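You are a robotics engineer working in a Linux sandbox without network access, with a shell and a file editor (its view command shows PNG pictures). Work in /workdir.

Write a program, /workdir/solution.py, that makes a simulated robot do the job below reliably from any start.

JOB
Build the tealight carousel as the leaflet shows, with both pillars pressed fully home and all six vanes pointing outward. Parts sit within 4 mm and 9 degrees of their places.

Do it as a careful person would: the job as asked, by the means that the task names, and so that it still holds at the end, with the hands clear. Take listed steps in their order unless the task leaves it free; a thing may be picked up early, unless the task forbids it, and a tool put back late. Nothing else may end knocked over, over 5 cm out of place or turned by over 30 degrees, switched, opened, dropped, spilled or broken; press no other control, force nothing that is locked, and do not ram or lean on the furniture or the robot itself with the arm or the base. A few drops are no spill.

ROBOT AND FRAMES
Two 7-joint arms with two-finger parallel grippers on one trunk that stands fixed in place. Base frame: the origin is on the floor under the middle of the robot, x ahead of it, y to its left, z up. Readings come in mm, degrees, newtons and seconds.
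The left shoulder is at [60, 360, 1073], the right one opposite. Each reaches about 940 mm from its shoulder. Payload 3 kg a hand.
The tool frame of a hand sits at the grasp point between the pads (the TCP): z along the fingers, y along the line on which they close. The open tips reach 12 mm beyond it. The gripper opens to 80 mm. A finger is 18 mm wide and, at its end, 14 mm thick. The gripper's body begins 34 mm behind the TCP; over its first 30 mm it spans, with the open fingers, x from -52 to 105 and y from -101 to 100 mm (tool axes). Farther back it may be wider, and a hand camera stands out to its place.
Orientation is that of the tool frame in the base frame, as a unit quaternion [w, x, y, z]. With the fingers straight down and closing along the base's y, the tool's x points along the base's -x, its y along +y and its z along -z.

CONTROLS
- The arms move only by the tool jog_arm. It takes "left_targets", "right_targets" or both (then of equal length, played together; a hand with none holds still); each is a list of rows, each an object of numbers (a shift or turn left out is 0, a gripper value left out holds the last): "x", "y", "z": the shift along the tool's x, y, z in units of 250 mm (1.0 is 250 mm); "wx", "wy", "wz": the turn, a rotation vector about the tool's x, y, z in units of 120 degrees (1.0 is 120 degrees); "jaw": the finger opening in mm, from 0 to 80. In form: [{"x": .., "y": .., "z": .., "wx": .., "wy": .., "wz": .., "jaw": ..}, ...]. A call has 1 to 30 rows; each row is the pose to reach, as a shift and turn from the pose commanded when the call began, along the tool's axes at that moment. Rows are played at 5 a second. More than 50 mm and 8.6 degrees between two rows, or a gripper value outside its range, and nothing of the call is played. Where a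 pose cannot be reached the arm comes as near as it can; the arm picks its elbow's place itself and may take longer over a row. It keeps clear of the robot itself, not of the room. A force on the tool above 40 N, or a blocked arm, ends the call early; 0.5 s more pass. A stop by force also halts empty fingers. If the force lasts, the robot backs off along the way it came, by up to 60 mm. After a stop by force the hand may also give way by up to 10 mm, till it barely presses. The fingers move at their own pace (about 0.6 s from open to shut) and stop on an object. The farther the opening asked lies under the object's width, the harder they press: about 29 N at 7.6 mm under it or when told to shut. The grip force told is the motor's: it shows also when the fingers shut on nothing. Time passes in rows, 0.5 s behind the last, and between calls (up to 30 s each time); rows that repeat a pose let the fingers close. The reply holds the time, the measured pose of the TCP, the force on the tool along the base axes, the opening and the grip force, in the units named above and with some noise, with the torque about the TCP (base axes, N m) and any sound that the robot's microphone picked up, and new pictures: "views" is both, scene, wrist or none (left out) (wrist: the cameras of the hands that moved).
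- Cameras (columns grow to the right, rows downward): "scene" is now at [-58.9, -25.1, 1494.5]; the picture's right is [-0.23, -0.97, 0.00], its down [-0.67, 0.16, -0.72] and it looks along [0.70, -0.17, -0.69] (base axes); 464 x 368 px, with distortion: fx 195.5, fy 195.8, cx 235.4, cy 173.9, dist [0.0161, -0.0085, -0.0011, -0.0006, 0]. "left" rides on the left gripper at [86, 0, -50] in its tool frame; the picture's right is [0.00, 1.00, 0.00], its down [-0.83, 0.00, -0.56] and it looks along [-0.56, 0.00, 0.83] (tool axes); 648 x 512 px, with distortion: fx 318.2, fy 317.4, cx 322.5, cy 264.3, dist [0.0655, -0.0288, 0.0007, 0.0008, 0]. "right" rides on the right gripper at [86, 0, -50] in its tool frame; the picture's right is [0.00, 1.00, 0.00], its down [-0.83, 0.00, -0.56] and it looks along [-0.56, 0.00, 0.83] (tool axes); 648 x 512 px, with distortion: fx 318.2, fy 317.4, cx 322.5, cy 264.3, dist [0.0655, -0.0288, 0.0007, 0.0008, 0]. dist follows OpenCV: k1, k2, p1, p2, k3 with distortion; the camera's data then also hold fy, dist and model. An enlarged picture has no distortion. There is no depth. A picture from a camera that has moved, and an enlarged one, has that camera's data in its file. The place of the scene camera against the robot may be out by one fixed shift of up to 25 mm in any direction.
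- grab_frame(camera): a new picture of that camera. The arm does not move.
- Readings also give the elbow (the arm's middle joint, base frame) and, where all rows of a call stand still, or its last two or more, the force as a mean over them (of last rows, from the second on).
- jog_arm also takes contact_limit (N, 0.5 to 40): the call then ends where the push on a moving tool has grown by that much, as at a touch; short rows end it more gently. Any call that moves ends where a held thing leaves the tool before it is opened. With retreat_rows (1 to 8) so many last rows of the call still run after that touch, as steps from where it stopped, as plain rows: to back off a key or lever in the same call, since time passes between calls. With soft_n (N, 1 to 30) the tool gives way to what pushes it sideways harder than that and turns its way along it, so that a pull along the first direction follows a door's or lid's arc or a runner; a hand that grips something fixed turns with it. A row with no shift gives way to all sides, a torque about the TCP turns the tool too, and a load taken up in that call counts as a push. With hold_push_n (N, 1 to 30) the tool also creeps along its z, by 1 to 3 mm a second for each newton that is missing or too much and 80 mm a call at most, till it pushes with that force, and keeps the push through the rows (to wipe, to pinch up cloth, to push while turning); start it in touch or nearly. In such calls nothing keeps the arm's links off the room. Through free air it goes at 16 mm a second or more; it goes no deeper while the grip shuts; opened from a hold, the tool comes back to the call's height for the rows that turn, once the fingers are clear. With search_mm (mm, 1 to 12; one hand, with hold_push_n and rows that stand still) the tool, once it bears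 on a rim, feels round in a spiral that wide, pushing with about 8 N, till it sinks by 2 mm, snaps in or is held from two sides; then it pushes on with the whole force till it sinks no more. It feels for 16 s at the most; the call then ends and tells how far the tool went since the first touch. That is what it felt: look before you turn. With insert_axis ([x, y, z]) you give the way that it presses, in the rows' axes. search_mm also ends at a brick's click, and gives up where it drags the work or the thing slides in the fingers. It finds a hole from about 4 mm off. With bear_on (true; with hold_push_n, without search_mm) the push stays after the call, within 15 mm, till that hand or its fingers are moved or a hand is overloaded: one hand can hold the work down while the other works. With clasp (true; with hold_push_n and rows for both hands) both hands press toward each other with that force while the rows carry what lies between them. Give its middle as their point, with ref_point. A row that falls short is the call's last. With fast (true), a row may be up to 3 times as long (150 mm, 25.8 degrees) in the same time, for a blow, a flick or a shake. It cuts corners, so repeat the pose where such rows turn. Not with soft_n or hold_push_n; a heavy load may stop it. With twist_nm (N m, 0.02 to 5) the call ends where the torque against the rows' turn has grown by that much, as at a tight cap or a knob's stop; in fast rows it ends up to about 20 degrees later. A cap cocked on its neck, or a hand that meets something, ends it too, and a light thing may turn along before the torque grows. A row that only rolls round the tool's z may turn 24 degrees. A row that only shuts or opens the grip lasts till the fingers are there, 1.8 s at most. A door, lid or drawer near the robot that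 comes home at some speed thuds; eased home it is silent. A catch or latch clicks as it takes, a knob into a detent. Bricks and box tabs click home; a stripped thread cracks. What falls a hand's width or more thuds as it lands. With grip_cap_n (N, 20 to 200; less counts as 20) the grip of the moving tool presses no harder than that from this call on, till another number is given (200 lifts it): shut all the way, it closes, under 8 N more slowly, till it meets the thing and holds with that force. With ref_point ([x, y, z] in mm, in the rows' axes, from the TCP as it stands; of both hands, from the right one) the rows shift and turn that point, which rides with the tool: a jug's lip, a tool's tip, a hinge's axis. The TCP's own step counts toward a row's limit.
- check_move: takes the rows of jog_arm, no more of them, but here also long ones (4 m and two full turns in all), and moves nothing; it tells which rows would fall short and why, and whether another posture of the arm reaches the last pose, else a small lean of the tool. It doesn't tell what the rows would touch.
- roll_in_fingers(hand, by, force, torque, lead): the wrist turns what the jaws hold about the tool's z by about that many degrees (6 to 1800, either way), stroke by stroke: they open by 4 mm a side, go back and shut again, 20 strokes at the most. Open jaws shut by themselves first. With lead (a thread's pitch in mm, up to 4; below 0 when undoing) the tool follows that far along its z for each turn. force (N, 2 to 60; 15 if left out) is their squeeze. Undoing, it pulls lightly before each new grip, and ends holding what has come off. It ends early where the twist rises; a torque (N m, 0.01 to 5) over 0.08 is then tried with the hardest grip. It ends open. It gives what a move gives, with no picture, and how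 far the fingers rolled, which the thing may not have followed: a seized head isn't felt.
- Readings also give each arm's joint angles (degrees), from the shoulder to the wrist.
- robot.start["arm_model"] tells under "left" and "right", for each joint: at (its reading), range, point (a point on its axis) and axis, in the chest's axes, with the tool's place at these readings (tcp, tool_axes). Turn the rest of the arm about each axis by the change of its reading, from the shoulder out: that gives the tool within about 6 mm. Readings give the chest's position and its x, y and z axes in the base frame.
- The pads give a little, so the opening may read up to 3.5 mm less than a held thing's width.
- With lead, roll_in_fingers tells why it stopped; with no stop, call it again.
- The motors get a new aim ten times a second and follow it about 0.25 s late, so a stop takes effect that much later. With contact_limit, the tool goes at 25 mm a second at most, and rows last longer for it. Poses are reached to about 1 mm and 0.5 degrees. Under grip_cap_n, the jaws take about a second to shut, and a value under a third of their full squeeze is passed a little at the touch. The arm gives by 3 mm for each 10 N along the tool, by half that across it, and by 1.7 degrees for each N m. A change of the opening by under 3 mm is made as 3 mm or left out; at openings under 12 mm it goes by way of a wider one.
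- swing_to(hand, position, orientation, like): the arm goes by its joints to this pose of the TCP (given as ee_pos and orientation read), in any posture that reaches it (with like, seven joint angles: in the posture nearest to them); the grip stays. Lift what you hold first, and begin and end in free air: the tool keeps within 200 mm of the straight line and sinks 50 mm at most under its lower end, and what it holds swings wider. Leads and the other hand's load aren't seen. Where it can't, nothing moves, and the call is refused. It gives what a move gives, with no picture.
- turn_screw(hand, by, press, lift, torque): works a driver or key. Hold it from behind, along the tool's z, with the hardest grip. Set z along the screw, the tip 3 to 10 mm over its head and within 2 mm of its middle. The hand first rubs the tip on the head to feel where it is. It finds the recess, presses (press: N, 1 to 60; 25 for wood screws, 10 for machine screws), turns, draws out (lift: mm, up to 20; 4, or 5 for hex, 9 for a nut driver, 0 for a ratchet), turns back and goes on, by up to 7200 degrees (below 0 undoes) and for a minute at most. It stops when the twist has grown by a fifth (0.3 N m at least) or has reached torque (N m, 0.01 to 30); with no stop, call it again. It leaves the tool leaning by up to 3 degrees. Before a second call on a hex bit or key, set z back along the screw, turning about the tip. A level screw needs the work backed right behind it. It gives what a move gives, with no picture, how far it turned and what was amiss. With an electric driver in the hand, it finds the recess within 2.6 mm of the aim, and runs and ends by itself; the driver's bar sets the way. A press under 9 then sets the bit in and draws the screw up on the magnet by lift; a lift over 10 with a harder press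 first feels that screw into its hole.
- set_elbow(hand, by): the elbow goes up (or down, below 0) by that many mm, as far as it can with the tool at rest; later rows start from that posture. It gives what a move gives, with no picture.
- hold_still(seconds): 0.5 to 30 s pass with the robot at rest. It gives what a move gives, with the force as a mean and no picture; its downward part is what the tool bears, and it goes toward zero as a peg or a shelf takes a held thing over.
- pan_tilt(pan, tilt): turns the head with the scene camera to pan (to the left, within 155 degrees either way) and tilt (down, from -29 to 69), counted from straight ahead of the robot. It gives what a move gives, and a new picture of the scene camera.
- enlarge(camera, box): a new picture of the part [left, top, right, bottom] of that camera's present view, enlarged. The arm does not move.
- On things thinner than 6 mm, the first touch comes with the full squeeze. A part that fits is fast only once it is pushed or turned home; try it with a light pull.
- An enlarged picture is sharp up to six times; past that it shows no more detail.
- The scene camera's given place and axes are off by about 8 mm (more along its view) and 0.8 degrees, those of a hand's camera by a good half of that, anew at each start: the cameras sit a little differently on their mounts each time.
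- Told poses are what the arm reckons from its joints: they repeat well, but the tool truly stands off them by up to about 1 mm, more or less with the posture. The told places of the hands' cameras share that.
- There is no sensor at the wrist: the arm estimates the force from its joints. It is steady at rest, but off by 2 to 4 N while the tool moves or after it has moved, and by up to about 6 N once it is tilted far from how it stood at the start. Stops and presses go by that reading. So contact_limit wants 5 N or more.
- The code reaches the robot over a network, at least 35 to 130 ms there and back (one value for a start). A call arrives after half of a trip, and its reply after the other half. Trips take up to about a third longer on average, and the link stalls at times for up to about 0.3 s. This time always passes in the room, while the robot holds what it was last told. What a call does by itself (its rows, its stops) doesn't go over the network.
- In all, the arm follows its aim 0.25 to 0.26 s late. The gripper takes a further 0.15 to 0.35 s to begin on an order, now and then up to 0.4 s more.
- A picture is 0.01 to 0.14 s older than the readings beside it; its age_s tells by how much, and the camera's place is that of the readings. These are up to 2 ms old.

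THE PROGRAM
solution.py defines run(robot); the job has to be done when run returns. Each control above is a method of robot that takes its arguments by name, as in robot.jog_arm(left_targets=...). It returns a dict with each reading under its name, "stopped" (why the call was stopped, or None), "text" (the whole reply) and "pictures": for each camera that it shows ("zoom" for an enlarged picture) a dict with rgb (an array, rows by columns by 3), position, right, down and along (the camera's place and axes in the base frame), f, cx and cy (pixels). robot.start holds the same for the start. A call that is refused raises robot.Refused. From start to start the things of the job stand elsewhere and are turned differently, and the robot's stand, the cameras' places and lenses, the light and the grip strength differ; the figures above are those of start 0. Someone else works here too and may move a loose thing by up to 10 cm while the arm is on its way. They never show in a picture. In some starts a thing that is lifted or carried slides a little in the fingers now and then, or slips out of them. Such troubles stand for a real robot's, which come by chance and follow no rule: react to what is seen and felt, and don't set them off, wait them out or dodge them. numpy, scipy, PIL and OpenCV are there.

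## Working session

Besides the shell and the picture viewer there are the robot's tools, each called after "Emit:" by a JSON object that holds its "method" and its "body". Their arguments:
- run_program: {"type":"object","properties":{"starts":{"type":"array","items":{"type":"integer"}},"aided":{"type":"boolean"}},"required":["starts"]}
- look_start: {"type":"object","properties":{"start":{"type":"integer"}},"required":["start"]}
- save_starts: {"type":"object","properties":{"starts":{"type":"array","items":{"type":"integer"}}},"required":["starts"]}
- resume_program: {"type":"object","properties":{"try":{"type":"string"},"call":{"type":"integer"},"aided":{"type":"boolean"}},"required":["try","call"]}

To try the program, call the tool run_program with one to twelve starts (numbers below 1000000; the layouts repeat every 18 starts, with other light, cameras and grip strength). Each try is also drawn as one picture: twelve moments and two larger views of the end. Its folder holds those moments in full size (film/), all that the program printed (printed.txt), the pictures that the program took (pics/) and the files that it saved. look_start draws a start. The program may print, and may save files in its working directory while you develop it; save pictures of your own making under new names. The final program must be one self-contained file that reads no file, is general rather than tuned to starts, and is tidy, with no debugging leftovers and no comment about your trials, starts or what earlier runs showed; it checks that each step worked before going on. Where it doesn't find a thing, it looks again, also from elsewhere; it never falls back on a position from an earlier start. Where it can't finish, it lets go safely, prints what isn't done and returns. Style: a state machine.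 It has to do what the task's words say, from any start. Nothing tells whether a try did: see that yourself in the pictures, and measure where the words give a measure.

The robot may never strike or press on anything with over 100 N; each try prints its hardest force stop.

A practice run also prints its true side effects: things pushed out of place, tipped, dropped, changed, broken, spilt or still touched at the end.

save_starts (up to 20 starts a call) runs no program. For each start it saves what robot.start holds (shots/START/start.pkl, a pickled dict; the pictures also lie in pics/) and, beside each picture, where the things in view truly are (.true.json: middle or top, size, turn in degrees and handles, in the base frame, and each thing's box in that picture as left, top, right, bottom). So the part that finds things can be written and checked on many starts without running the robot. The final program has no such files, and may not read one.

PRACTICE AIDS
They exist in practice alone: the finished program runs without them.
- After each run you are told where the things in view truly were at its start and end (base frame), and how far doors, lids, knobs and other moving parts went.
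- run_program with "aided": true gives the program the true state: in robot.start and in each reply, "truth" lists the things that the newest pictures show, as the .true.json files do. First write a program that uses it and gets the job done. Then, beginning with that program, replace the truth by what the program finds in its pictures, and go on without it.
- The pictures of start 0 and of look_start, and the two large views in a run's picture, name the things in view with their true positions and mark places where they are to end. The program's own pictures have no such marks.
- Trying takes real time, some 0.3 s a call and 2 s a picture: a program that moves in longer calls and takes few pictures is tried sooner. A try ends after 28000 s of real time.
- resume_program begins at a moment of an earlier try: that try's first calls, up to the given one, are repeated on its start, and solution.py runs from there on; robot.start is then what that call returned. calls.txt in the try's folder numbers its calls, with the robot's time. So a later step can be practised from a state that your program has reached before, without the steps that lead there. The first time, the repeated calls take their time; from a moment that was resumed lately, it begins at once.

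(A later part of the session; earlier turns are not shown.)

Emit:
{"method": "run_program", "body": {"starts": [37,42,49,36,38,39,40,45,47,50]}}

```text
start 37: the program ran to its end; ended at 1935 s after 1167 calls; force stops 1, the hardest at 40 N; side effects: none; picture: runs/032_start37/film.png
truly, at the start (base frame, mm): carousel base middle [816.0, -241.0, 755.0], turned -92.0 degrees; scented tealight middle [605.0, -87.0, 748.0], turned -11.0 degrees; scented tealight middle [594.0, 126.0, 748.0], turned 168.0 degrees; scented tealight middle [895.0, -98.0, 748.0], turned -179.0 degrees; scented tealight middle [656.0, -326.0, 748.0], turned -99.0 degrees; finial middle [676.0, -194.0, 753.0], turned 128.0 degrees; fir tree middle [715.0, -101.0, 772.0], turned -178.0 degrees; finial middle [728.0, -371.0, 753.0], turned -12.0 degrees; fir tree middle [787.0, 105.0, 772.0], turned 104.0 degrees; turntable middle [851.0, 61.0, 833.0], turned 45.0 degrees; cross beam middle [590.0, -228.0, 745.0], turned -96.0 degrees; rotor hub middle [678.0, 43.0, 760.0], turned 94.0 degrees; vane middle [572.0, -453.0, 746.0], turned -104.0 degrees; vane middle [672.0, -453.0, 764.0], turned -90.0 degrees; vane middle [724.0, -453.0, 764.0], turned -90.0 degrees; vane middle [776.0, -453.0, 764.0], turned -90.0 degrees
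truly, at the end (base frame, mm): carousel base middle [816.0, -241.0, 755.0], turned -92.0 degrees; scented tealight middle [753.0, -279.0, 772.0], turned -4.0 degrees; scented tealight middle [756.0, -199.0, 772.0], turned 144.0 degrees; scented tealight middle [874.0, -284.0, 772.0], turned 113.0 degrees; scented tealight middle [879.0, -204.0, 772.0], turned 7.0 degrees; finial middle [819.0, -169.0, 915.0], turned 121.0 degrees; fir tree middle [846.0, -241.0, 802.0], turned -80.0 degrees; finial middle [813.0, -312.0, 915.0], turned 3.0 degrees; fir tree middle [786.0, -240.0, 802.0], turned 173.0 degrees; turntable middle [816.0, -240.0, 849.0], turned -91.0 degrees; cross beam middle [816.0, -240.0, 897.0], turned -92.0 degrees; rotor hub middle [816.0, -239.0, 958.0], turned 90.0 degrees; vane middle [872.0, -272.0, 954.0], turned -31.0 degrees; vane middle [759.0, -271.0, 957.0], turned -151.0 degrees; vane middle [760.0, -206.0, 954.0], turned 150.0 degrees; vane middle [873.0, -207.0, 951.0], turned 29.0 degrees
757 While in state 'grasp': the right hand was held up: stopped in row 9 (right hand): the force on the tool passed its limit at 40 N (the readings are from after the stop); the commanded pose is now the measured one.
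933 While in state 'single_out': there is no way to get at a vane.
969 While in state 'single_out': there is no way to get at a vane.
1005 While in state 'single_out': there is no way to get at a vane.
1035 While in state 'single_out': there is no way to get at a vane.
1067 While in state 'single_out': there is no way to get at a vane.
1099 While in state 'single_out': there is no way to get at a vane.
1132 While in state 'single_out': there is no way to get at a vane.
1167 While in state 'single_out': there is no way to get at a vane.
1167 end; real 1967 s, cpu 426 s, mishaps 9

start 42: the program ran to its end; ended at 1481 s after 916 calls; force stops 0; side effects: none; picture: runs/032_start42/film.png
truly, at the start (base frame, mm): carousel base middle [811.0, -263.0, 755.0], turned -91.0 degrees; scented tealight middle [668.0, -266.0, 748.0], turned -57.0 degrees; scented tealight middle [599.0, 112.0, 748.0], turned 157.0 degrees; scented tealight middle [646.0, -78.0, 748.0], turned -17.0 degrees; scented tealight middle [650.0, -195.0, 748.0], turned -76.0 degrees; finial middle [737.0, -104.0, 753.0], turned -166.0 degrees; fir tree middle [909.0, 101.0, 772.0], turned 63.0 degrees; finial middle [562.0, -49.0, 753.0], turned 53.0 degrees; fir tree middle [748.0, 69.0, 772.0], turned 39.0 degrees; turntable middle [859.0, -107.0, 833.0], turned 131.0 degrees; cross beam middle [595.0, -241.0, 745.0], turned -88.0 degrees; rotor hub middle [611.0, 34.0, 760.0], turned -174.0 degrees; vane middle [620.0, -453.0, 764.0], turned -90.0 degrees; vane middle [671.0, -509.0, 750.0], turned -103.0 degrees; vane middle [724.0, -453.0, 764.0], turned -90.0 degrees; vane middle [636.0, -367.0, 750.0], turned -30.0 degrees
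truly, at the end (base frame, mm): carousel base middle [811.0, -263.0, 755.0], turned -91.0 degrees; scented tealight middle [749.0, -301.0, 772.0], turned -57.0 degrees; scented tealight middle [751.0, -221.0, 772.0], turned 124.0 degrees; scented tealight middle [872.0, -304.0, 772.0], turned -97.0 degrees; scented tealight middle [873.0, -224.0, 772.0], turned -178.0 degrees; finial middle [813.0, -190.0, 915.0], turned -149.0 degrees; fir tree middle [781.0, -263.0, 802.0], turned -152.0 degrees; finial middle [809.0, -334.0, 915.0], turned 65.0 degrees; fir tree middle [841.0, -263.0, 802.0], turned -118.0 degrees; turntable middle [811.0, -262.0, 849.0], turned 90.0 degrees; cross beam middle [811.0, -262.0, 897.0], turned -91.0 degrees; rotor hub middle [811.0, -261.0, 958.0], turned 151.0 degrees; vane middle [755.0, -295.0, 954.0], turned -149.0 degrees; vane middle [812.0, -327.0, 954.0], turned -89.0 degrees; vane middle [754.0, -230.0, 954.0], turned 151.0 degrees; vane middle [868.0, -293.0, 954.0], turned -29.0 degrees
247 While in state 'single_out': there is no way to get at a tree.
916 The carousel is built.
916 end; real 1572 s, cpu 264 s, mishaps 1

start 49: the program ran to its end; ended at 1522 s after 951 calls; force stops 0; side effects: none; picture: runs/032_start49/film.png
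truly, at the start (base frame, mm): carousel base middle [818.0, -218.0, 755.0], turned -96.0 degrees; scented tealight middle [598.0, -107.0, 748.0], turned -83.0 degrees; scented tealight middle [794.0, 80.0, 748.0], turned 162.0 degrees; scented tealight middle [670.0, -89.0, 748.0], turned -172.0 degrees; scented tealight middle [658.0, -203.0, 748.0], turned -73.0 degrees; finial middle [683.0, -542.0, 753.0], turned -70.0 degrees; fir tree middle [851.0, -62.0, 772.0], turned 42.0 degrees; finial middle [649.0, -146.0, 753.0], turned -48.0 degrees; fir tree middle [675.0, 43.0, 772.0], turned 128.0 degrees; turntable middle [898.0, 42.0, 845.0], turned 147.0 degrees; cross beam middle [604.0, -240.0, 745.0], turned -88.0 degrees; rotor hub middle [587.0, -17.0, 760.0], turned 72.0 degrees; vane middle [629.0, -326.0, 750.0], turned -171.0 degrees; vane middle [672.0, -453.0, 764.0], turned -90.0 degrees; vane middle [724.0, -453.0, 764.0], turned -90.0 degrees; vane middle [776.0, -453.0, 764.0], turned -90.0 degrees
truly, at the end (base frame, mm): carousel base middle [818.0, -218.0, 755.0], turned -96.0 degrees; scented tealight middle [762.0, -172.0, 772.0], turned -99.0 degrees; scented tealight middle [884.0, -185.0, 772.0], turned 141.0 degrees; scented tealight middle [875.0, -264.0, 772.0], turned 99.0 degrees; scented tealight middle [754.0, -251.0, 772.0], turned -71.0 degrees; finial middle [827.0, -146.0, 915.0], turned 166.0 degrees; fir tree middle [848.0, -221.0, 802.0], turned 176.0 degrees; finial middle [812.0, -289.0, 915.0], turned -36.0 degrees; fir tree middle [789.0, -214.0, 802.0], turned -158.0 degrees; turntable middle [819.0, -218.0, 849.0], turned -96.0 degrees; cross beam middle [820.0, -217.0, 897.0], turned -96.0 degrees; rotor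 hub middle [820.0, -218.0, 958.0], turned 24.0 degrees; vane middle [826.0, -153.0, 954.0], turned 84.0 degrees; vane middle [813.0, -283.0, 954.0], turned -96.0 degrees; vane middle [760.0, -245.0, 954.0], turned -156.0 degrees; vane middle [873.0, -256.0, 954.0], turned -36.0 degrees
951 The carousel is built.
951 end; real 1665 s, cpu 271 s, mishaps 0

start 36: the program ran to its end; ended at 1525 s after 923 calls; force stops 0; side effects: none; picture: runs/032_start36/film.png
truly, at the start (base frame, mm): carousel base middle [802.0, -254.0, 755.0], turned -94.0 degrees; scented tealight middle [701.0, 109.0, 748.0], turned 33.0 degrees; scented tealight middle [748.0, 41.0, 748.0], turned 115.0 degrees; scented tealight middle [675.0, -93.0, 748.0], turned 69.0 degrees; scented tealight middle [593.0, -102.0, 748.0], turned 77.0 degrees; finial middle [647.0, -278.0, 753.0], turned 134.0 degrees; fir tree middle [688.0, 31.0, 772.0], turned -124.0 degrees; finial middle [659.0, -461.0, 753.0], turned 107.0 degrees; fir tree middle [854.0, 58.0, 772.0], turned 159.0 degrees; turntable middle [873.0, -136.0, 833.0], turned -87.0 degrees; cross beam middle [600.0, -245.0, 745.0], turned -90.0 degrees; rotor hub middle [615.0, 106.0, 760.0], turned -40.0 degrees; vane middle [648.0, -203.0, 750.0], turned 65.0 degrees; vane middle [724.0, -570.0, 750.0], turned -18.0 degrees; vane middle [724.0, -453.0, 764.0], turned -90.0 degrees; vane middle [776.0, -453.0, 764.0], turned -90.0 degrees
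truly, at the end (base frame, mm): carousel base middle [802.0, -254.0, 755.0], turned -94.0 degrees; scented tealight middle [744.0, -210.0, 772.0], turned 46.0 degrees; scented tealight middle [739.0, -290.0, 772.0], turned 114.0 degrees; scented tealight middle [859.0, -298.0, 772.0], turned -6.0 degrees; scented tealight middle [865.0, -218.0, 772.0], turned -85.0 degrees; finial middle [797.0, -325.0, 915.0], turned 159.0 degrees; fir tree middle [831.0, -255.0, 802.0], turned 67.0 degrees; finial middle [808.0, -181.0, 915.0], turned 140.0 degrees; fir tree middle [772.0, -251.0, 802.0], turned -132.0 degrees; turntable middle [802.0, -253.0, 849.0], turned 86.0 degrees; cross beam middle [802.0, -252.0, 897.0], turned 86.0 degrees; rotor hub middle [802.0, -253.0, 958.0], turned -94.0 degrees; vane middle [807.0, -187.0, 955.0], turned 86.0 degrees; vane middle [861.0, -224.0, 956.0], turned 26.0 degrees; vane middle [743.0, -281.0, 952.0], turned -154.0 degrees; vane middle [856.0, -289.0, 955.0], turned -34.0 degrees
923 The carousel is built.
923 end; real 1828 s, cpu 360 s, mishaps 0

start 38: the program ran to its end; ended at 1597 s after 957 calls; force stops 0; side effects: none; picture: runs/032_start38/film.png
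truly, at the start (base frame, mm): carousel base middle [818.0, -261.0, 755.0], turned 83.0 degrees; scented tealight middle [648.0, -100.0, 748.0], turned 48.0 degrees; scented tealight middle [705.0, 44.0, 748.0], turned -167.0 degrees; scented tealight middle [637.0, 114.0, 748.0], turned -112.0 degrees; scented tealight middle [573.0, -88.0, 748.0], turned 51.0 degrees; finial middle [658.0, -348.0, 753.0], turned 1.0 degrees; fir tree middle [775.0, -93.0, 772.0], turned -16.0 degrees; finial middle [563.0, -227.0, 753.0], turned -26.0 degrees; fir tree middle [841.0, 38.0, 772.0], turned -147.0 degrees; turntable middle [863.0, -131.0, 833.0], turned -169.0 degrees; cross beam middle [616.0, -236.0, 745.0], turned -99.0 degrees; rotor hub middle [621.0, 7.0, 760.0], turned -87.0 degrees; vane middle [581.0, -344.0, 750.0], turned 62.0 degrees; vane middle [672.0, -453.0, 764.0], turned -90.0 degrees; vane middle [724.0, -453.0, 764.0], turned -90.0 degrees; vane middle [776.0, -453.0, 764.0], turned -90.0 degrees
truly, at the end (base frame, mm): carousel base middle [818.0, -261.0, 755.0], turned 83.0 degrees; scented tealight middle [874.0, -309.0, 772.0], turned -57.0 degrees; scented tealight middle [763.0, -214.0, 772.0], turned -56.0 degrees; scented tealight middle [753.0, -293.0, 772.0], turned -144.0 degrees; scented tealight middle [883.0, -230.0, 772.0], turned -96.0 degrees; finial middle [827.0, -190.0, 915.0], turned -28.0 degrees; fir tree middle [848.0, -263.0, 802.0], turned 105.0 degrees; finial middle [808.0, -333.0, 915.0], turned -20.0 degrees; fir tree middle [788.0, -260.0, 802.0], turned -50.0 degrees; turntable middle [818.0, -261.0, 849.0], turned 87.0 degrees; cross beam middle [817.0, -261.0, 897.0], turned -97.0 degrees; rotor hub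 middle [818.0, -261.0, 958.0], turned -96.0 degrees; vane middle [870.0, -300.0, 953.0], turned -36.0 degrees; vane middle [758.0, -288.0, 955.0], turned -156.0 degrees; vane middle [765.0, -223.0, 955.0], turned 144.0 degrees; vane middle [878.0, -235.0, 953.0], turned 24.0 degrees
957 The carousel is built.
957 end; real 1685 s, cpu 291 s, mishaps 0

start 39: the program ran to its end; ended at 2008 s after 1177 calls; force stops 0; side effects: none; picture: runs/032_start39/film.png
truly, at the start (base frame, mm): carousel base middle [818.0, -257.0, 755.0], turned -86.0 degrees; scented tealight middle [598.0, -118.0, 748.0], turned -86.0 degrees; scented tealight middle [720.0, -113.0, 748.0], turned 5.0 degrees; scented tealight middle [864.0, -107.0, 748.0], turned -105.0 degrees; scented tealight middle [674.0, -202.0, 748.0], turned -94.0 degrees; finial middle [620.0, -377.0, 753.0], turned -106.0 degrees; fir tree middle [740.0, 95.0, 772.0], turned 40.0 degrees; finial middle [683.0, -258.0, 753.0], turned 0.0 degrees; fir tree middle [667.0, 81.0, 772.0], turned -179.0 degrees; turntable middle [843.0, 65.0, 833.0], turned 92.0 degrees; cross beam middle [603.0, -247.0, 745.0], turned -96.0 degrees; rotor hub middle [617.0, -20.0, 760.0], turned -118.0 degrees; vane middle [621.0, -560.0, 750.0], turned -79.0 degrees; vane middle [727.0, -563.0, 750.0], turned -20.0 degrees; vane middle [724.0, -453.0, 764.0], turned -90.0 degrees; vane middle [776.0, -453.0, 764.0], turned -90.0 degrees
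truly, at the end (base frame, mm): carousel base middle [819.0, -252.0, 755.0], turned -87.0 degrees; scented tealight middle [878.0, -210.0, 772.0], turned 152.0 degrees; scented tealight middle [760.0, -295.0, 772.0], turned -15.0 degrees; scented tealight middle [756.0, -216.0, 772.0], turned -57.0 degrees; scented tealight middle [882.0, -289.0, 772.0], turned 174.0 degrees; finial middle [823.0, -324.0, 915.0], turned -103.0 degrees; fir tree middle [849.0, -250.0, 802.0], turned 160.0 degrees; finial middle [816.0, -180.0, 915.0], turned 48.0 degrees; fir tree middle [789.0, -253.0, 802.0], turned 152.0 degrees; turntable middle [819.0, -252.0, 849.0], turned -87.0 degrees; cross beam middle [820.0, -252.0, 897.0], turned 93.0 degrees; rotor hub middle [820.0, -252.0, 958.0], turned -146.0 degrees; vane middle [874.0, -216.0, 954.0], turned 34.0 degrees; vane middle [816.0, -187.0, 954.0], turned 94.0 degrees; vane middle [766.0, -288.0, 954.0], turned -146.0 degrees; vane middle [824.0, -317.0, 954.0], turned -86.0 degrees
582 While in state 'insert': the beam won't go in.
1176 The carousel is built.
1176 end; real 2249 s, cpu 461 s, mishaps 1

start 40: the program ran to its end; ended at 1560 s after 944 calls; force stops 0; side effects: none; picture: runs/032_start40/film.png
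truly, at the start (base frame, mm): carousel base middle [813.0, -252.0, 755.0], turned -97.0 degrees; scented tealight middle [604.0, -128.0, 748.0], turned 100.0 degrees; scented tealight middle [683.0, -104.0, 748.0], turned -80.0 degrees; scented tealight middle [741.0, -100.0, 748.0], turned -93.0 degrees; scented tealight middle [665.0, -170.0, 748.0], turned -83.0 degrees; finial middle [564.0, 42.0, 753.0], turned 144.0 degrees; fir tree middle [886.0, 60.0, 772.0], turned 138.0 degrees; finial middle [667.0, -306.0, 753.0], turned 83.0 degrees; fir tree middle [632.0, -1.0, 772.0], turned 64.0 degrees; turntable middle [841.0, -111.0, 833.0], turned -154.0 degrees; cross beam middle [604.0, -257.0, 745.0], turned -94.0 degrees; rotor hub middle [633.0, 65.0, 760.0], turned 89.0 degrees; vane middle [620.0, -453.0, 764.0], turned -90.0 degrees; vane middle [573.0, -211.0, 745.0], turned 34.0 degrees; vane middle [760.0, -525.0, 750.0], turned -88.0 degrees; vane middle [621.0, -567.0, 750.0], turned -4.0 degrees
truly, at the end (base frame, mm): carousel base middle [813.0, -252.0, 755.0], turned -97.0 degrees; scented tealight middle [878.0, -220.0, 772.0], turned -5.0 degrees; scented tealight middle [869.0, -299.0, 772.0], turned -148.0 degrees; scented tealight middle [758.0, -205.0, 772.0], turned -167.0 degrees; scented tealight middle [747.0, -283.0, 772.0], turned -101.0 degrees; finial middle [823.0, -180.0, 915.0], turned 119.0 degrees; fir tree middle [783.0, -248.0, 802.0], turned -56.0 degrees; finial middle [804.0, -323.0, 915.0], turned 84.0 degrees; fir tree middle [842.0, -255.0, 802.0], turned -88.0 degrees; turntable middle [813.0, -252.0, 849.0], turned 83.0 degrees; cross beam middle [813.0, -251.0, 897.0], turned -98.0 degrees; rotor hub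 middle [813.0, -251.0, 958.0], turned 25.0 degrees; vane middle [807.0, -316.0, 954.0], turned -95.0 degrees; vane middle [754.0, -279.0, 954.0], turned -155.0 degrees; vane middle [759.0, -214.0, 954.0], turned 145.0 degrees; vane middle [872.0, -223.0, 954.0], turned 25.0 degrees
520 While in state 'approach': the hub is not where it was.
944 The carousel is built.
944 end; real 1750 s, cpu 318 s, mishaps 1

start 45: the program ran to its end; ended at 1451 s after 889 calls; force stops 0; side effects: none; picture: runs/032_start45/film.png
truly, at the start (base frame, mm): carousel base middle [773.0, -239.0, 755.0], turned -86.0 degrees; scented tealight middle [583.0, -80.0, 748.0], turned 107.0 degrees; scented tealight middle [728.0, 55.0, 748.0], turned -107.0 degrees; scented tealight middle [658.0, -91.0, 748.0], turned 43.0 degrees; scented tealight middle [641.0, 41.0, 748.0], turned 74.0 degrees; finial middle [741.0, -102.0, 753.0], turned -99.0 degrees; fir tree middle [621.0, 139.0, 772.0], turned 17.0 degrees; finial middle [784.0, -376.0, 753.0], turned 65.0 degrees; fir tree middle [608.0, -18.0, 772.0], turned 158.0 degrees; turntable middle [869.0, -110.0, 833.0], turned -31.0 degrees; cross beam middle [587.0, -206.0, 745.0], turned -94.0 degrees; rotor hub middle [881.0, 68.0, 760.0], turned 156.0 degrees; vane middle [830.0, -583.0, 750.0], turned -35.0 degrees; vane middle [672.0, -453.0, 764.0], turned -90.0 degrees; vane middle [562.0, -321.0, 750.0], turned 74.0 degrees; vane middle [776.0, -453.0, 764.0], turned -90.0 degrees
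truly, at the end (base frame, mm): carousel base middle [773.0, -239.0, 755.0], turned -86.0 degrees; scented tealight middle [831.0, -196.0, 772.0], turned 27.0 degrees; scented tealight middle [710.0, -203.0, 772.0], turned 167.0 degrees; scented tealight middle [836.0, -275.0, 772.0], turned 19.0 degrees; scented tealight middle [715.0, -283.0, 772.0], turned 33.0 degrees; finial middle [778.0, -310.0, 915.0], turned -83.0 degrees; fir tree middle [803.0, -236.0, 802.0], turned 109.0 degrees; finial middle [769.0, -167.0, 915.0], turned 62.0 degrees; fir tree middle [744.0, -241.0, 802.0], turned -170.0 degrees; turntable middle [774.0, -239.0, 849.0], turned -85.0 degrees; cross beam middle [774.0, -238.0, 897.0], turned -86.0 degrees; rotor hub middle [775.0, -239.0, 958.0], turned 155.0 degrees; vane middle [769.0, -174.0, 954.0], turned 95.0 degrees; vane middle [780.0, -304.0, 954.0], turned -85.0 degrees; vane middle [828.0, -201.0, 954.0], turned 35.0 degrees; vane middle [721.0, -276.0, 954.0], turned -145.0 degrees
889 The carousel is built.
889 end; real 1599 s, cpu 275 s, mishaps 0

start 47: the program ran to its end; ended at 1513 s after 943 calls; force stops 0; side effects: none; picture: runs/032_start47/film.png
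truly, at the start (base frame, mm): carousel base middle [800.0, -245.0, 755.0], turned -90.0 degrees; scented tealight middle [656.0, -325.0, 748.0], turned 38.0 degrees; scented tealight middle [573.0, -52.0, 748.0], turned -157.0 degrees; scented tealight middle [881.0, 82.0, 748.0], turned 137.0 degrees; scented tealight middle [658.0, -172.0, 748.0], turned -80.0 degrees; finial middle [555.0, -321.0, 753.0], turned 18.0 degrees; fir tree middle [642.0, 74.0, 772.0], turned -165.0 degrees; finial middle [810.0, -378.0, 753.0], turned 3.0 degrees; fir tree middle [638.0, -54.0, 772.0], turned 97.0 degrees; turntable middle [865.0, -25.0, 848.0], turned -90.0 degrees; cross beam middle [600.0, -245.0, 745.0], turned -90.0 degrees; rotor hub middle [709.0, -97.0, 760.0], turned -179.0 degrees; vane middle [602.0, -505.0, 750.0], turned -108.0 degrees; vane middle [756.0, -579.0, 750.0], turned 3.0 degrees; vane middle [724.0, -453.0, 764.0], turned -90.0 degrees; vane middle [776.0, -453.0, 764.0], turned -90.0 degrees
truly, at the end (base frame, mm): carousel base middle [800.0, -245.0, 755.0], turned -90.0 degrees; scented tealight middle [861.0, -205.0, 772.0], turned 162.0 degrees; scented tealight middle [739.0, -204.0, 772.0], turned -139.0 degrees; scented tealight middle [862.0, -285.0, 772.0], turned 172.0 degrees; scented tealight middle [739.0, -285.0, 772.0], turned -100.0 degrees; finial middle [801.0, -316.0, 915.0], turned 49.0 degrees; fir tree middle [771.0, -244.0, 802.0], turned -141.0 degrees; finial middle [800.0, -172.0, 915.0], turned 1.0 degrees; fir tree middle [830.0, -245.0, 802.0], turned -170.0 degrees; turntable middle [800.0, -244.0, 849.0], turned 90.0 degrees; cross beam middle [800.0, -244.0, 897.0], turned -90.0 degrees; rotor hub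 middle [800.0, -244.0, 958.0], turned 151.0 degrees; vane middle [856.0, -210.0, 954.0], turned 31.0 degrees; vane middle [800.0, -178.0, 954.0], turned 91.0 degrees; vane middle [744.0, -277.0, 954.0], turned -149.0 degrees; vane middle [801.0, -309.0, 954.0], turned -89.0 degrees
943 The carousel is built.
943 end; real 1691 s, cpu 311 s, mishaps 0

start 50: the program ran to its end; ended at 1477 s after 937 calls; force stops 0; side effects: none; picture: runs/032_start50/film.png
truly, at the start (base frame, mm): carousel base middle [803.0, -245.0, 755.0], turned -91.0 degrees; scented tealight middle [615.0, -95.0, 748.0], turned -92.0 degrees; scented tealight middle [761.0, 59.0, 748.0], turned -125.0 degrees; scented tealight middle [595.0, 120.0, 748.0], turned -81.0 degrees; scented tealight middle [707.0, -88.0, 748.0], turned -120.0 degrees; finial middle [780.0, -114.0, 753.0], turned 4.0 degrees; fir tree middle [689.0, 41.0, 772.0], turned 147.0 degrees; finial middle [569.0, -404.0, 753.0], turned -131.0 degrees; fir tree middle [686.0, 105.0, 772.0], turned 63.0 degrees; turntable middle [865.0, -25.0, 848.0], turned -90.0 degrees; cross beam middle [628.0, -239.0, 745.0], turned -78.0 degrees; rotor hub middle [618.0, 16.0, 760.0], turned -95.0 degrees; vane middle [620.0, -453.0, 764.0], turned -90.0 degrees; vane middle [672.0, -453.0, 764.0], turned -90.0 degrees; vane middle [724.0, -453.0, 764.0], turned -90.0 degrees; vane middle [819.0, -526.0, 750.0], turned -101.0 degrees
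truly, at the end (base frame, mm): carousel base middle [803.0, -245.0, 755.0], turned -91.0 degrees; scented tealight middle [865.0, -206.0, 772.0], turned 102.0 degrees; scented tealight middle [742.0, -284.0, 772.0], turned -36.0 degrees; scented tealight middle [743.0, -205.0, 772.0], turned -166.0 degrees; scented tealight middle [864.0, -287.0, 772.0], turned -171.0 degrees; finial middle [805.0, -173.0, 915.0], turned 23.0 degrees; fir tree middle [833.0, -245.0, 802.0], turned -122.0 degrees; finial middle [802.0, -317.0, 915.0], turned -64.0 degrees; fir tree middle [774.0, -245.0, 802.0], turned 20.0 degrees; turntable middle [803.0, -245.0, 849.0], turned 89.0 degrees; cross beam middle [804.0, -245.0, 897.0], turned -91.0 degrees; rotor hub middle [804.0, -245.0, 958.0], turned -152.0 degrees; vane middle [802.0, -310.0, 954.0], turned -92.0 degrees; vane middle [746.0, -276.0, 955.0], turned -152.0 degrees; vane middle [859.0, -279.0, 954.0], turned -32.0 degrees; vane middle [861.0, -214.0, 954.0], turned 28.0 degrees
37 While in state 'grasp': the left fingers stand at 0.0 mm, not on the tealight.
937 The carousel is built.
937 end; real 1707 s, cpu 305 s, mishaps 1
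```

```bash
cd /workdir && cat dev/lg.py; awk '$1>=735 && $1<=940' runs/032_start37/log.txt | grep -v 'sag \|LEG' | cut -c1-230 | head -90; for s in 37 42 49 36 38 39 40 45 47 50; do echo $s $(grep -c CUT runs/032_start$s/log.txt) $(grep -c leant runs/032_start$s/log.txt) $(grep -c EXC runs/032_start$s/log.txt) $(grep -c SOUND runs/032_start$s/log.txt); done
```

```text
"""lg.py RUN [a b]: anomalies, or the lines of calls a..b"""
import sys,re,glob
for d in sorted(glob.glob('/workdir/runs/'+sys.argv[1]+'*')):
    L=open(d+'/log.txt').read().split('\n'); print('==',d[14:]); n=0; cur=''
    for l in L:
        m=re.match(r' *(\d+) +\d+s (.*)',l)
        if m: n=int(m[1])
        s=re.sub(r' *(\d+) +\d+s +',r'\1 ',l,count=1); s=re.sub(r'-?\b0\.0\b(?!\d)','0',s)
        if len(sys.argv)>2:
            if int(sys.argv[2])<=n<=int(sys.argv[3]): print(s[:230])
            continue
        if m and m[2].startswith('APPROACH'): cur=m[2].split()[2]
        sup=[float(x) for x in re.findall(r'[a-z]{3,4} (\d\.\d\d) \[',l)]
        if l.startswith('While') or 'Not in' in l or 'built' in l or 'Error' in l or 'end;' in l or 'dev stop' in l or 'DRAG' in l or 'SQUARE' in l: print(n,s[:130])
        elif 'STOP' in l and 'contact' not in l: print(cur,s[:130])
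        elif 'STOP' in l and cur!='pillar': print(cur,s.replace('jog_arm stopped ','')[:70])
        elif sup and min(sup)<0.55: print(s[:170])
        elif 'confirm' in l and 'gone [] moved []' not in l: print(s[:250])
738 1214s    m092 hub 0.90 [-0.3 -0.1 0.1 0.1 -0.2 0.3] | vane 0.93 [-0.4 -0.1 0.5 -0.0 -0.2 0.0] misfit [1.7 38.1 0.5] drift [-0.3 -0.4 -0.2]
742 1220s    m093 hub 0.92 [0.1 -0.0 0.0 -0.0 0.0 -0.0] | vane 0.95 [-0.2 0.0 0.2 -0.1 -0.0 0.1] misfit [0.4 17.2 0.5] drift [-0.2 -0.3 0.0]
743 1223s    slide right off [0.2 1.0 0.2 -0.0 0.2 0.5] F [1.1 -0.8 2.5] [1.2 0.9 3.8]
748 1228s    m094 hub 0.93 [0.1 0.5 0.0 -0.1 2.0 1.3] | vane 0.96 [0.5 0.3 -0.2 0.6 1.0 0.6] misfit [0.4 0.5 2.5] drift [0.0 -0.2 -0.2]
748 1228s APPROACH right vane cost 4.9 at [917.9 -420.1 763.6] tilt 31 w 6.5 skew [2.0 -0.0 -26.7] part tilt 29
756 1240s    m095 vane 0.95 [-0.9 -0.1 -0.1 -0.2 -0.6 0.2] drift 
757 1243s    STOP jog_arm stopped in row 9 (right hand): the force on the tool passed its limit at 40 N (the readings are from after the
757 1243s    slide right off [-10.9 2.4 19.6 0.2 0.3 0.1] F [-1.1 0.0 1.7] [-1.3 1.2 2.6]
757 1243s RECOVER 
759 1246s SURVEY 
795 1298s    confirm: gone [] moved []
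795 1298s    parts 20 seated 16 top 739.3 [795.9 -24.0 739.3]
795 1298s APPROACH right vane cost 1.1 at [725.0 -424.6 777.3] tilt 4 w 6.5 skew [0.0 0.0 0.0] part tilt 4
799 1312s    m096 vane 0.92 [-0.5 -0.1 0.3 -0.4 0.3 -0.2] drift 
804 1320s    m097 vane 0.95 [-0.0 -0.0 -0.3 -0.1 1.7 0.0] drift 
804 1320s INSERT right cost 0.5 opening 6.1
819 1341s    m098 hub 0.88 [-0.2 -0.1 0.5 -0.1 -0.0 0.2] | vane 0.95 [-0.0 0.0 -0.1 -0.0 -0.3 -0.0] misfit [2.4 38.2 0.3] drift [0.0 -0.7 0.3]
823 1347s    m099 hub 0.87 [0.1 0.1 0.1 0.0 -0.1 0.1] | vane 0.95 [0.0 0.0 -0.1 0.0 -0.0 0.0] misfit [0.9 16.8 0.3] drift [-0.1 -0.7 0.3]
824 1350s    slide right off [0.3 0.2 0.7 -0.1 -0.1 -0.2] F [0.8 -1.9 2.0] [1.6 -0.5 2.1]
829 1355s    m100 hub 0.92 [0.5 -0.0 -0.0 -0.1 -1.1 -0.6] | vane 0.94 [-0.2 0.3 0.1 0.4 -0.2 -0.4] misfit [0.3 0.5 2.6] drift [0.1 -0.8 0.3]
829 1355s APPROACH right vane cost 7.7 at [917.8 -420.3 763.4] tilt 34 w 6.5 skew [-5.8 -0.0 -44.7] part tilt 28
835 1364s    m101 vane 0.95 [-0.4 -0.5 0.3 0.3 -1.2 1.2] drift 
835 1364s SQUARE_UP 
839 1373s    slide right off [-2.7 -1.9 -3.2 0.0 0.0 0.0] F [1.0 -0.6 1.3] [0.8 1.0 1.6]
839 1373s SURVEY 
873 1419s    confirm: gone [] moved []
873 1419s    search vane colour 0.68 edges 0.93 doubt 0.00 [931.3 -417.7 752.0] tilt 29
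873 1419s    parts 20 seated 17 top 739.3 [795.9 -24.0 739.3]
873 1419s APPROACH right vane cost 0.9 at [672.8 -424.5 777.5] tilt 4 w 6.5 skew [0.0 0.0 0.0] part tilt 4
877 1443s    m102 vane 0.92 [-0.4 -0.1 0.1 -0.6 0.5 -0.1] drift 
882 1451s    m103 vane 0.90 [-0.2 -0.0 -0.1 0.0 -0.2 -0.0] drift 
882 1451s INSERT right cost 0.4 opening 6.1
892 1463s    m104 hub 0.84 [-0.4 -0.3 0.6 0.0 0.2 0.1] | vane 0.94 [-0.0 -0.0 -0.0 -0.1 -0.3 0.0] misfit [1.4 38.2 0.7] drift [-0.4 -0.5 0.3]
896 1469s    m105 hub 0.87 [0.1 -0.1 0.2 -0.1 -0.2 -0.2] | vane 0.94 [0.0 0.0 -0.1 0.0 0.0 0.0] misfit [0.7 17.3 0.4] drift [-0.4 -0.5 0.4]
897 1472s    slide right off [0.7 -0.0 0.4 0.0 0.2 0.2] F [0.8 1.3 0.9] [-0.6 1.1 2.7]
899 1477s    slide right off [-1.1 0.1 -0.7 0.0 -0.0 -0.0] F [0.6 -0.6 2.0] [1.2 -0.6 -0.4]
902 1478s    m106 hub 0.91 [-0.0 0.2 -0.0 -0.1 -1.9 0.2] | vane 0.95 [-1.4 -0.2 -0.3 -1.0 -1.8 -0.1] misfit [0.5 0.4 2.9] drift [-0.2 -0.5 0.2]
902 1478s APPROACH right vane cost 2.4 at [585.1 -426.6 762.1] tilt 21 w 6.5 skew [6.3 -0.0 6.8] part tilt 30
907 1488s    m107 vane 0.92 [-0.8 -0.1 0.0 -0.3 0.3 0.1] drift 
912 1497s    m108 vane 0.89 [0.3 0.0 -1.3 0.5 -2.5 0.2] drift 
912 1497s INSERT right cost 1.0 opening 6.3
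923 1510s    m109 hub 0.88 [-0.3 0.0 0.5 0.1 -0.9 0.8] | vane 0.93 [0.1 -0.0 -0.4 -0.1 -0.6 -0.2] misfit [1.8 38.4 0.9] drift [-0.2 0.1 0.2]
927 1517s    m110 hub 0.83 [-0.0 -0.2 -0.1 -0.0 -0.0 -0.2] | vane 0.91 [-0.0 0.0 0.1 -0.2 0.2 -0.1] misfit [1.2 17.2 0.3] drift [-0.3 -0.0 0.2]
928 1520s    slide right off [-0.1 0.3 0.9 -0.1 -0.1 0.1] F [1.2 -0.4 0.9] [1.5 1.7 4.0]
933 1525s    m111 hub 0.83 [-0.3 0.3 0.6 -0.1 3.1 -0.2] | vane 0.96 [0.7 -0.2 0.0 0.2 2.2 -0.4] misfit [0.3 0.5 2.8] drift [-0.2 0.2 0.5]
933 1525s RECOVER 
933 1525s SURVEY 
37 0 0 0 2
42 0 0 0 2
49 1 0 0 2
36 0 0 0 2
38 0 0 0 2
39 2 0 0 2
40 0 0 0 3
45 0 0 0 2
47 0 0 0 2
50 0 0 0 2
```

```bash
cd /workdir && cat dev/mont.py; python3 dev/mont.py 032_start37 640 95 101 ; ls runs/032_start37 | grep -v '^m[0-9]' | tr '\n' ' '; python3 dev/lg.py 032_start37 | head -30; python3 dev/lg.py 032_start37 748 759
```

```text
"""mont.py RUN out w m1 m2 ..: montage of overlays"""
import sys,cv2,numpy as np
run,w=sys.argv[1],int(sys.argv[2]); ims=[]
for m in sys.argv[3:]:
    side=m[-1] if m[-1] in 'ab' else ''
    im=cv2.imread(f'/workdir/runs/{run}/m{int(m.rstrip("ab")):03d}.jpg')
    parts=[im[:,i:i+648] for i in range(0,im.shape[1],648)]
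    ims+=[cv2.resize(p,(w,w*512//648),interpolation=cv2.INTER_AREA) for i,p in enumerate(parts) if not side or i=='ab'.index(side)]
n=max(1,1300//w)
while len(ims)%n and len(ims)>n: ims.append(0*ims[0])
cv2.imwrite('/workdir/dev/mont.png',np.vstack([np.hstack(ims[i:i+n]) for i in range(0,len(ims),n)]))
calls.txt cp031.pkl cp066.pkl cp1005.pkl cp102.pkl cp1035.pkl cp1067.pkl cp1099.pkl cp1132.pkl cp1167.pkl cp136.pkl cp187.pkl cp231.pkl cp275.pkl cp297.pkl cp333.pkl cp349.pkl cp384.pkl cp423.pkl cp438.pkl cp471.pkl cp483.pkl cp524.pkl cp557.pkl cp593.pkl cp625.pkl cp674.pkl cp712.pkl cp748.pkl cp795.pkl cp829.pkl cp873.pkl cp902.pkl cp933.pkl cp969.pkl film film.png legs.pkl log.txt pics printed.txt solution.py sv031.pkl sv1005.pkl sv1035.pkl sv1067.pkl sv1099.pkl sv1132.pkl sv1167.pkl sv187.pkl sv674.pkl sv795.pkl sv873.pkl sv969.pkl swings.pkl == 032_start37
136 136 DRAG right tealight cost 8.3 at [895.7 -110.7 767.8] pull [-68.4 -12.7 0]
187 search tealight colour 0.86 edges 0.81 doubt 0.00 [828.1 -110.2 740.2] tilt 1
tealight 221 STOP in row 6 (right hand): contact
tree 295 STOP in row 12 (left hand): contact
634 634 SQUARE_UP 
674 search vane colour 0.80 edges 0.94 doubt 0.00 [926.4 -430.5 752.3] tilt 29
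vane 757 STOP jog_arm stopped in row 9 (right hand): the force on the tool passed its limit at 40 N (the readings are from after the
757 While in state 'grasp': the right hand was held up: stopped in row 9 (right hand): the force on the tool passed its limit at 40 N 
835 835 SQUARE_UP 
873 search vane colour 0.68 edges 0.93 doubt 0.00 [931.3 -417.7 752.0] tilt 29
933 While in state 'single_out': there is no way to get at a vane.
969 While in state 'single_out': there is no way to get at a vane.
1005 While in state 'single_out': there is no way to get at a vane.
1035 While in state 'single_out': there is no way to get at a vane.
1067 While in state 'single_out': there is no way to get at a vane.
1099 While in state 'single_out': there is no way to get at a vane.
1132 While in state 'single_out': there is no way to get at a vane.
1167 While in state 'single_out': there is no way to get at a vane.
1167 1167 dev stop: mishaps
1167 end; real 1967 s, cpu 426 s, mishaps 9
== 032_start37
748 m094 hub 0.93 [0.1 0.5 0 -0.1 2.0 1.3] | vane 0.96 [0.5 0.3 -0.2 0.6 1.0 0.6] misfit [0.4 0.5 2.5] drift [0 -0.2 -0.2]
748 APPROACH right vane cost 4.9 at [917.9 -420.1 763.6] tilt 31 w 6.5 skew [2.0 0 -26.7] part tilt 29
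752 LEG right 7 apart 29 [-1.4 44.4 6.2 74.1 -11.8 39.5 -69.9] [-3.0 51.0 -0.1 77.4 -12.3 21.4 -119.7] off [-7.4 0.7 9.5 -0.6 -14.8 1.2 8.5] [0.4 0.3 -0.1 -0.1 -0.4 0]
756 m095 vane 0.95 [-0.9 -0.1 -0.1 -0.2 -0.6 0.2] drift 
757 STOP jog_arm stopped in row 9 (right hand): the force on the tool passed its limit at 40 N (the readings are from after the
757 slide right off [-10.9 2.4 19.6 0.2 0.3 0.1] F [-1.1 0 1.7] [-1.3 1.2 2.6]
While in state 'grasp': the right hand was held up: stopped in row 9 (right hand): the force on the tool passed its limit at 40 N (the readings are from after the stop); the commanded pose is now the measured one.
757 RECOVER 
759 SURVEY 
```

View /workdir/dev/mont.png

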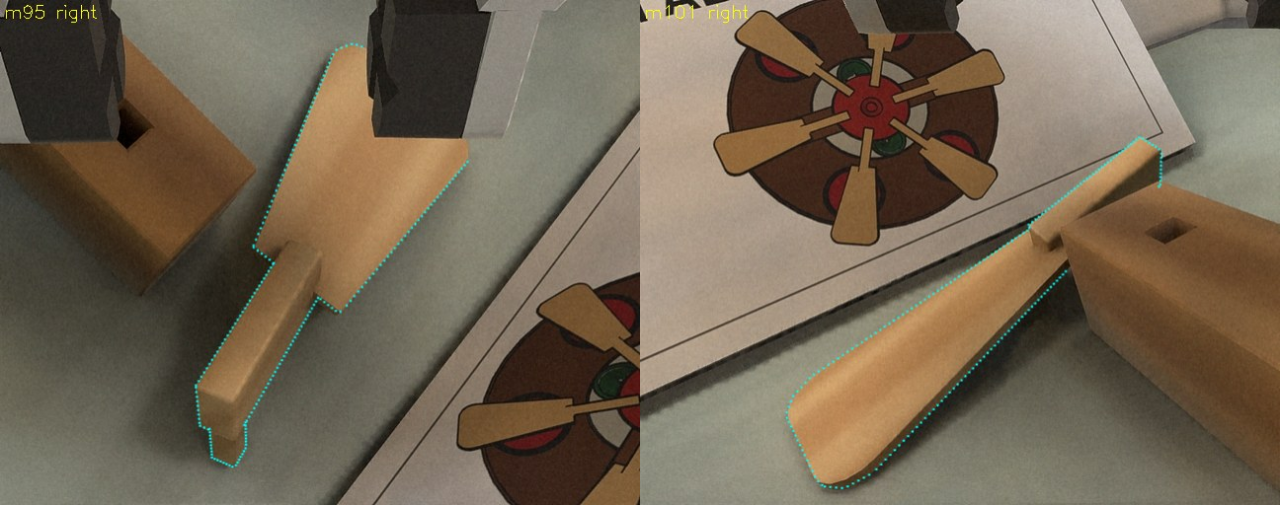

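```bash
cd /workdir && cat src/b_parts.py
```

```text
# ---------------------------------------------------------------------------------------------------------------------
# Models of the parts, of the bench and of the hands
# ---------------------------------------------------------------------------------------------------------------------


class Mark:
    """A closed outline on a face of a lump: the mouth of a chamfered hole, or a patch of colour."""

    def __init__(self, loop, colour, chamfer=0.0, up=1):
        self.colour, self.corners, self.centre = colour, loop, loop.mean(0)
        edges = np.stack([loop, np.roll(loop, -1, 0)], axis=1)
        normal = np.tile(up * Z, (len(loop), 1))
        self.edges, self.must_face, self.must_not_face = edges, normal, -normal
        if chamfer:
            inward = unit(self.centre - edges.mean(1))
            width = length(self.centre - edges.mean(1)).mean()
            mouth = self.centre + (edges - self.centre) * (1 + chamfer / width)
            self.edges = np.concatenate([edges - chamfer * up * Z, mouth])
            self.must_face = np.concatenate([inward + normal, normal])
            self.must_not_face = np.concatenate([-normal, inward + normal])


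def hole(radius, z, centre=(0, 0), chamfer=1.0, up=1):
    return Mark(circle(radius, z, centre, 24), "shade", chamfer, up)


def square_hole(side, pose, chamfer=1.0):
    corners = np.array([(1, 1, 0), (-1, 1, 0), (-1, -1, 0), (1, -1, 0)]) * side / 2
    return Mark(carry(pose, corners), "shade", chamfer)


class Shape:
    """A kind of thing. It is the same after a turn about its z by 360 / symmetry degrees; 0 stands for round.

    usual and fallen list which of its directions may point up while it lies on a level top; racked lists the poses
    that it may have in the racks.
    """

    def __init__(self, name, lumps, marks=(), symmetry=1, usual=(Z,), fallen=(), racked=()):
        self.name, self.lumps, self.marks, self.symmetry, self.racked = name, lumps, marks, symmetry, racked
        self.pieces = [lump for lump in lumps if lump.colour] + list(marks)
        self.colours = np.array([piece.colour for piece in self.pieces])
        self.corners = np.concatenate([lump.corners for lump in lumps])
        self.centre = (self.corners.min(0) + self.corners.max(0)) / 2
        self.radius = length(self.corners - self.centre).max()
        self.solids = joined([lump.solids for lump in lumps])
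        self.usual = [self.grounded(levelled(up)) for up in usual]
        self.fallen = [self.grounded(levelled(up)) for up in fallen]

    def grounded(self, poses):
        return shift(np.multiply.outer(-carry(poses, self.corners)[..., 2].min(-1), Z)) @ poses

    def dots(self):
        """Points spread over the coloured surfaces, by colour."""
        found = {}
        for piece in self.pieces:
            if isinstance(piece, Lump):
                points = piece.skin(self.radius / 14)
                points = points - 0.5 * unit(points - piece.centre)
            else:
                points = piece.centre + np.concatenate([(piece.corners - piece.centre) * k for k in (0.95, 0.5)])
            if piece.colour not in ("shade", "metal"):
                found.setdefault(piece.colour, []).append(points)
        found = {colour: RANDOM.permutation(np.concatenate(points)) for colour, points in found.items()}
        weights = {colour: len(points) ** 0.5 for colour, points in found.items()}
        return {colour: found[colour][:int(64 * w / sum(weights.values()))] for colour, w in weights.items()}


class Body:
    """A thing at a pose. Once built in it knows its seat; while it is held, grip is the tool's pose in its frame."""

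    def __init__(self, shape, pose):
        self.shape, self.pose, self.seat, self.grip = shape, pose, None, None

    @property
    def pivot(self):
        """The frame in which it is apt to shift and turn."""
        return shift(origin(self.pose)) if self.grip is None else self.pose @ self.grip

    @property
    def riders(self):
        """The parts that are built directly on it."""
        return [seat.part for seat in self.seat.children if seat.part] if self.seat else []

    @property
    def markers(self):
        """The riders that show how it is turned."""
        return [rider for rider in self.riders if rider.shape in (TREE, VANE)]

    def move_to(self, pose, but=()):
        """Moves it together with what is built on it."""
        for rider in self.riders:
            if rider not in but:
                rider.move_to(pose @ inverse(self.pose) @ rider.pose, but)
        self.pose = pose

    @property
    def centre(self):
        return carry(self.pose, self.shape.centre)[0]

    @property
    def solids(self):
        return self.shape.solids.at(self.pose)


def tipped(*degrees):
    return [about(Y, a)[:3, 2] for a in degrees]


RACK_TOP = 23.8
BASE_TOP, RING_HEIGHT = 24.3, 5.5
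RINGS = [(x, y) for x in (-40.0, 40.0) for y in (-61.0, 61.0)]
PILLAR_X = 72.0
BASE = Shape(
    "base",
    [lathe([(98, 1), (99.7, 3.8), (99.7, BASE_TOP - 2), (97.4, BASE_TOP)], "walnut", corners=48)]
    + [lathe([(21.7, BASE_TOP), (21.7, BASE_TOP + RING_HEIGHT)], "brass", ring) for ring in RINGS],
    [hole(3, BASE_TOP, (0, 0), 1.5)] + [hole(4.05, BASE_TOP, (x, 0), 1.5) for x in (-PILLAR_X, PILLAR_X)],
    symmetry=2)

CUP_TOP = 14.5
TEALIGHT = Shape(
    "tealight",
    [lathe([(19, 0), (19, CUP_TOP)], "metal"), lathe([(0.7, CUP_TOP), (0.7, 16)], corners=8)],
    [Mark(circle(18.6, CUP_TOP), "red")],
    symmetry=0, fallen=tipped(180, 90))

DISC_TOP, TREE_X, SPINDLE_TOP = 32.5, 30.0, 210.0
TURNTABLE = Shape(
    "turntable",
    [lathe([(43, DISC_TOP - 9), (44, DISC_TOP - 8), (44, DISC_TOP - 1), (43, DISC_TOP)], "white", corners=48),
     lathe([(7, DISC_TOP), (7, 117.7), (3.6, 127)], "wood"),
     lathe([(2.8, 127), (2.8, SPINDLE_TOP - 2.3), (1.5, SPINDLE_TOP)], "brass", corners=16),
     lathe([(1.5, 0), (2.8, 2), (2.8, DISC_TOP - 9)], "brass", corners=16)],
    [hole(9, DISC_TOP, (x, 0), 0.8) for x in (-TREE_X, TREE_X)],
    symmetry=2, usual=tipped(0, 29.3), fallen=tipped(103))

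TREE = Shape(
    "tree",
    [lathe([(13.4, 13.3), (13.4, 23), (8.4, 31)], "green"),
     lathe([(10.5, 31), (10.5, 37.3), (5.6, 46)], "green"),
     lathe([(7.4, 46), (0.3, 63.3)], "green"),
     lathe([(7.8, 0), (8.6, 0.8), (8.6, 13.3)], "walnut")],
    symmetry=0, fallen=tipped(101, 68))

PILLAR_HEIGHT = 128.0
PILLAR = Shape(
    "pillar",
    [lathe([(6.9, 11), (8, 18), (8, 110), (7, 117)], "wood"),
     lathe([(9.5, 0), (9.5, 7.8), (7.7, 11)], "wood"),
     lathe([(7.4, 117), (9.5, 120.3), (9.5, PILLAR_HEIGHT)], "wood"),
     lathe([(3, PILLAR_HEIGHT), (3, 149), (1.7, 150.3)], "wood", corners=16),
     lathe([(2.6, -17.8), (4, -16.4), (4, 0)], "wood", corners=16)],
    symmetry=0, usual=(), fallen=tipped(90), racked=[shift((x, 0, RACK_TOP)) for x in range(-105, 106, 15)])

BEAM_TOP = 10.0
BEAM = Shape(
    "beam",
    [box((-86, 86), (-11, 11), (0, BEAM_TOP), "walnut", bevel=0.9)],
    [hole(3.3, z, (x, 0), 1.8, up) for x in (-PILLAR_X, 0, PILLAR_X) for z, up in ((BEAM_TOP, 1), (0, -1))],
    symmetry=2, fallen=[Y])

FINIAL = Shape("finial", [lathe([(9, 0), (9, 12.9), (8, 18), (3, 26)], "red")], symmetry=0, fallen=tipped(95))

HUB_TOP = 16.0
VANE_SEATS = about(Z, np.arange(0, 360, 60.0)) @ shift((22, 0, HUB_TOP))
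HUB = Shape(
    "hub",
    [lathe([(28, 0), (29, 1), (29, HUB_TOP - 1), (28, HUB_TOP)], "red", corners=48),
     lathe([(8, HUB_TOP), (8, 34), (4, 40)], "red")],
    [square_hole(5.2, seat) for seat in VANE_SEATS],
    symmetry=6, fallen=tipped(135))

VANE_DROOP = 3.5
BLADE = shift((0, 0, 6.25)) @ about(X, 28.0)
# Turned over like this, a vane differs only by its peg.
VANE_FLIP = BLADE @ about(X, 180.0) @ inverse(BLADE)
BLADE_EDGE = [(29, 10.1), (82.5, 18.6), (87.2, 16.5), (89.7, 12.2)]
VANE = Shape(
    "vane",
    [Lump(np.array([(x, s * y, z) for x, y in BLADE_EDGE for s in (-1, 1) for z in (-0.9, 0.9)]), "wood", BLADE),
     box((-3.7, 31.7), (-3.4, 3.4), (0, 12.6), "wood"),
     box((-2.35, 2.35), (-2.35, 2.35), (-13, 0), "wood")],
    usual=[(0.14, -0.99, 0.1), (-0.19, -0.46, 0.87), (-0.12, 0.47, -0.88)],
    fallen=[(0, 0.73, -0.69), (0, -0.88, 0.47)],
    racked=[shift((x, -385, RACK_TOP)) @ about(Z, yaw) @ about(Y, VANE_DROOP)
            for x in range(-175, 86, 13) for yaw in (-90.0, 90.0)])

# What stands fixed on the bench and around it, counted from the middle of the pillar rack's underside.
RACKS = Shape("racks", [
    box((-124.6, 124.6), (-17.6, 17.6), (0, RACK_TOP), "wood"),
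    box((-194, 104), (-396.3, -373.7), (0, RACK_TOP), "wood"),
    box((-120.2, 105.2), (163.1, 206.9), (0, 33), "wood")])
FRONT = -250.0
BENCH = Shape("bench", [box((FRONT, 500), (-622, 1200), (-40, 0))])
LEAFLET = shift((143, 0, 0)) @ about(Y, 30.0)
SURROUNDINGS = Shape("surroundings", [
    box((-900, 500), (-700, -622), (-700, 900)),
    box((-1200, -405), (-700, -562), (335, 420)),
    box((330, 500), (-700, 1200), (0, 900)),
    box((0, 40), (-432, -10), (0, 330), pose=LEAFLET),
    box((0, 40), (189, 620), (0, 400), pose=LEAFLET),
    *(lathe([(radius, 33), (radius, top)], centre=(x, 185), corners=12)
      for x, radius, top in ((-100, 8, 58), (-42, 13, 81), (16, 12, 89), (77, 16.5, 127))),
    box((-85, 125), (255, 1200), (0, 110)),
    box((-205, -115), (250, 1200), (0, 35))])

PAD_TIP = 12.0
PALM = [box((-20, 20), (-101, 101), (-105, -34)),
        box((-53, -20), (-16, 16), (-78, -44)),
        lathe([(44, -270), (44, -105)], corners=16),
        box((-25, 25), (-92, 60), (-150, -105))]
CAMERA_MOUNT = [box((73, 107), (-14, 14), (-78, -45)),
                box((-35, 35), (-8, 8), (-7, 7), pose=shift((50, 0, -82)) @ about(Y, -24.0))]


def finger(side, opening):
    pose = about(Z, 90.0 - 90 * side) @ shift((0, opening / 2, 0))
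    return [box((-9.2, 9.2), (-PAD_TIP, 5.5), (0, 14), pose=pose @ about(X, -90.0), rounding=4.5),
            box((-10, 10), (-4, 4), (-11, 11), pose=pose @ shift((0, 16, -14)) @ about(X, 30.0)),
            box((-10.5, 10.5), (9, 26), (-34, -22), pose=pose)]


@functools.cache
def hand_shape(opening, camera=True):
    return Shape("hand", finger(1, opening) + finger(-1, opening) + PALM + CAMERA_MOUNT * camera)


def hand_solids(tools, openings):
    """The solids of a hand at each tool pose. The first is one pad, the fourth the other."""
    shut = hand_shape(0).solids
    sides = np.array([1, 1, 1, -1, -1, -1] + [0] * len(PALM + CAMERA_MOUNT))
    spread = shift(np.multiply.outer(openings, sides)[..., None] * Y / 2)
    return shut._replace(poses=tools[..., None, :, :] @ spread @ shut.poses)


PAD_EDGE = [(9.2, -5), (9.2, 5.6), (8.1, 10.1), (5.6, PAD_TIP)]
OPEN_PADS = Shape("pads", [
    Lump(np.array([(s * x, y, z) for x, z in PAD_EDGE for s in (-1, 1) for y in (40, 48.9)]), "black", about(Z, side))
    for side in (0.0, 180.0)])
```

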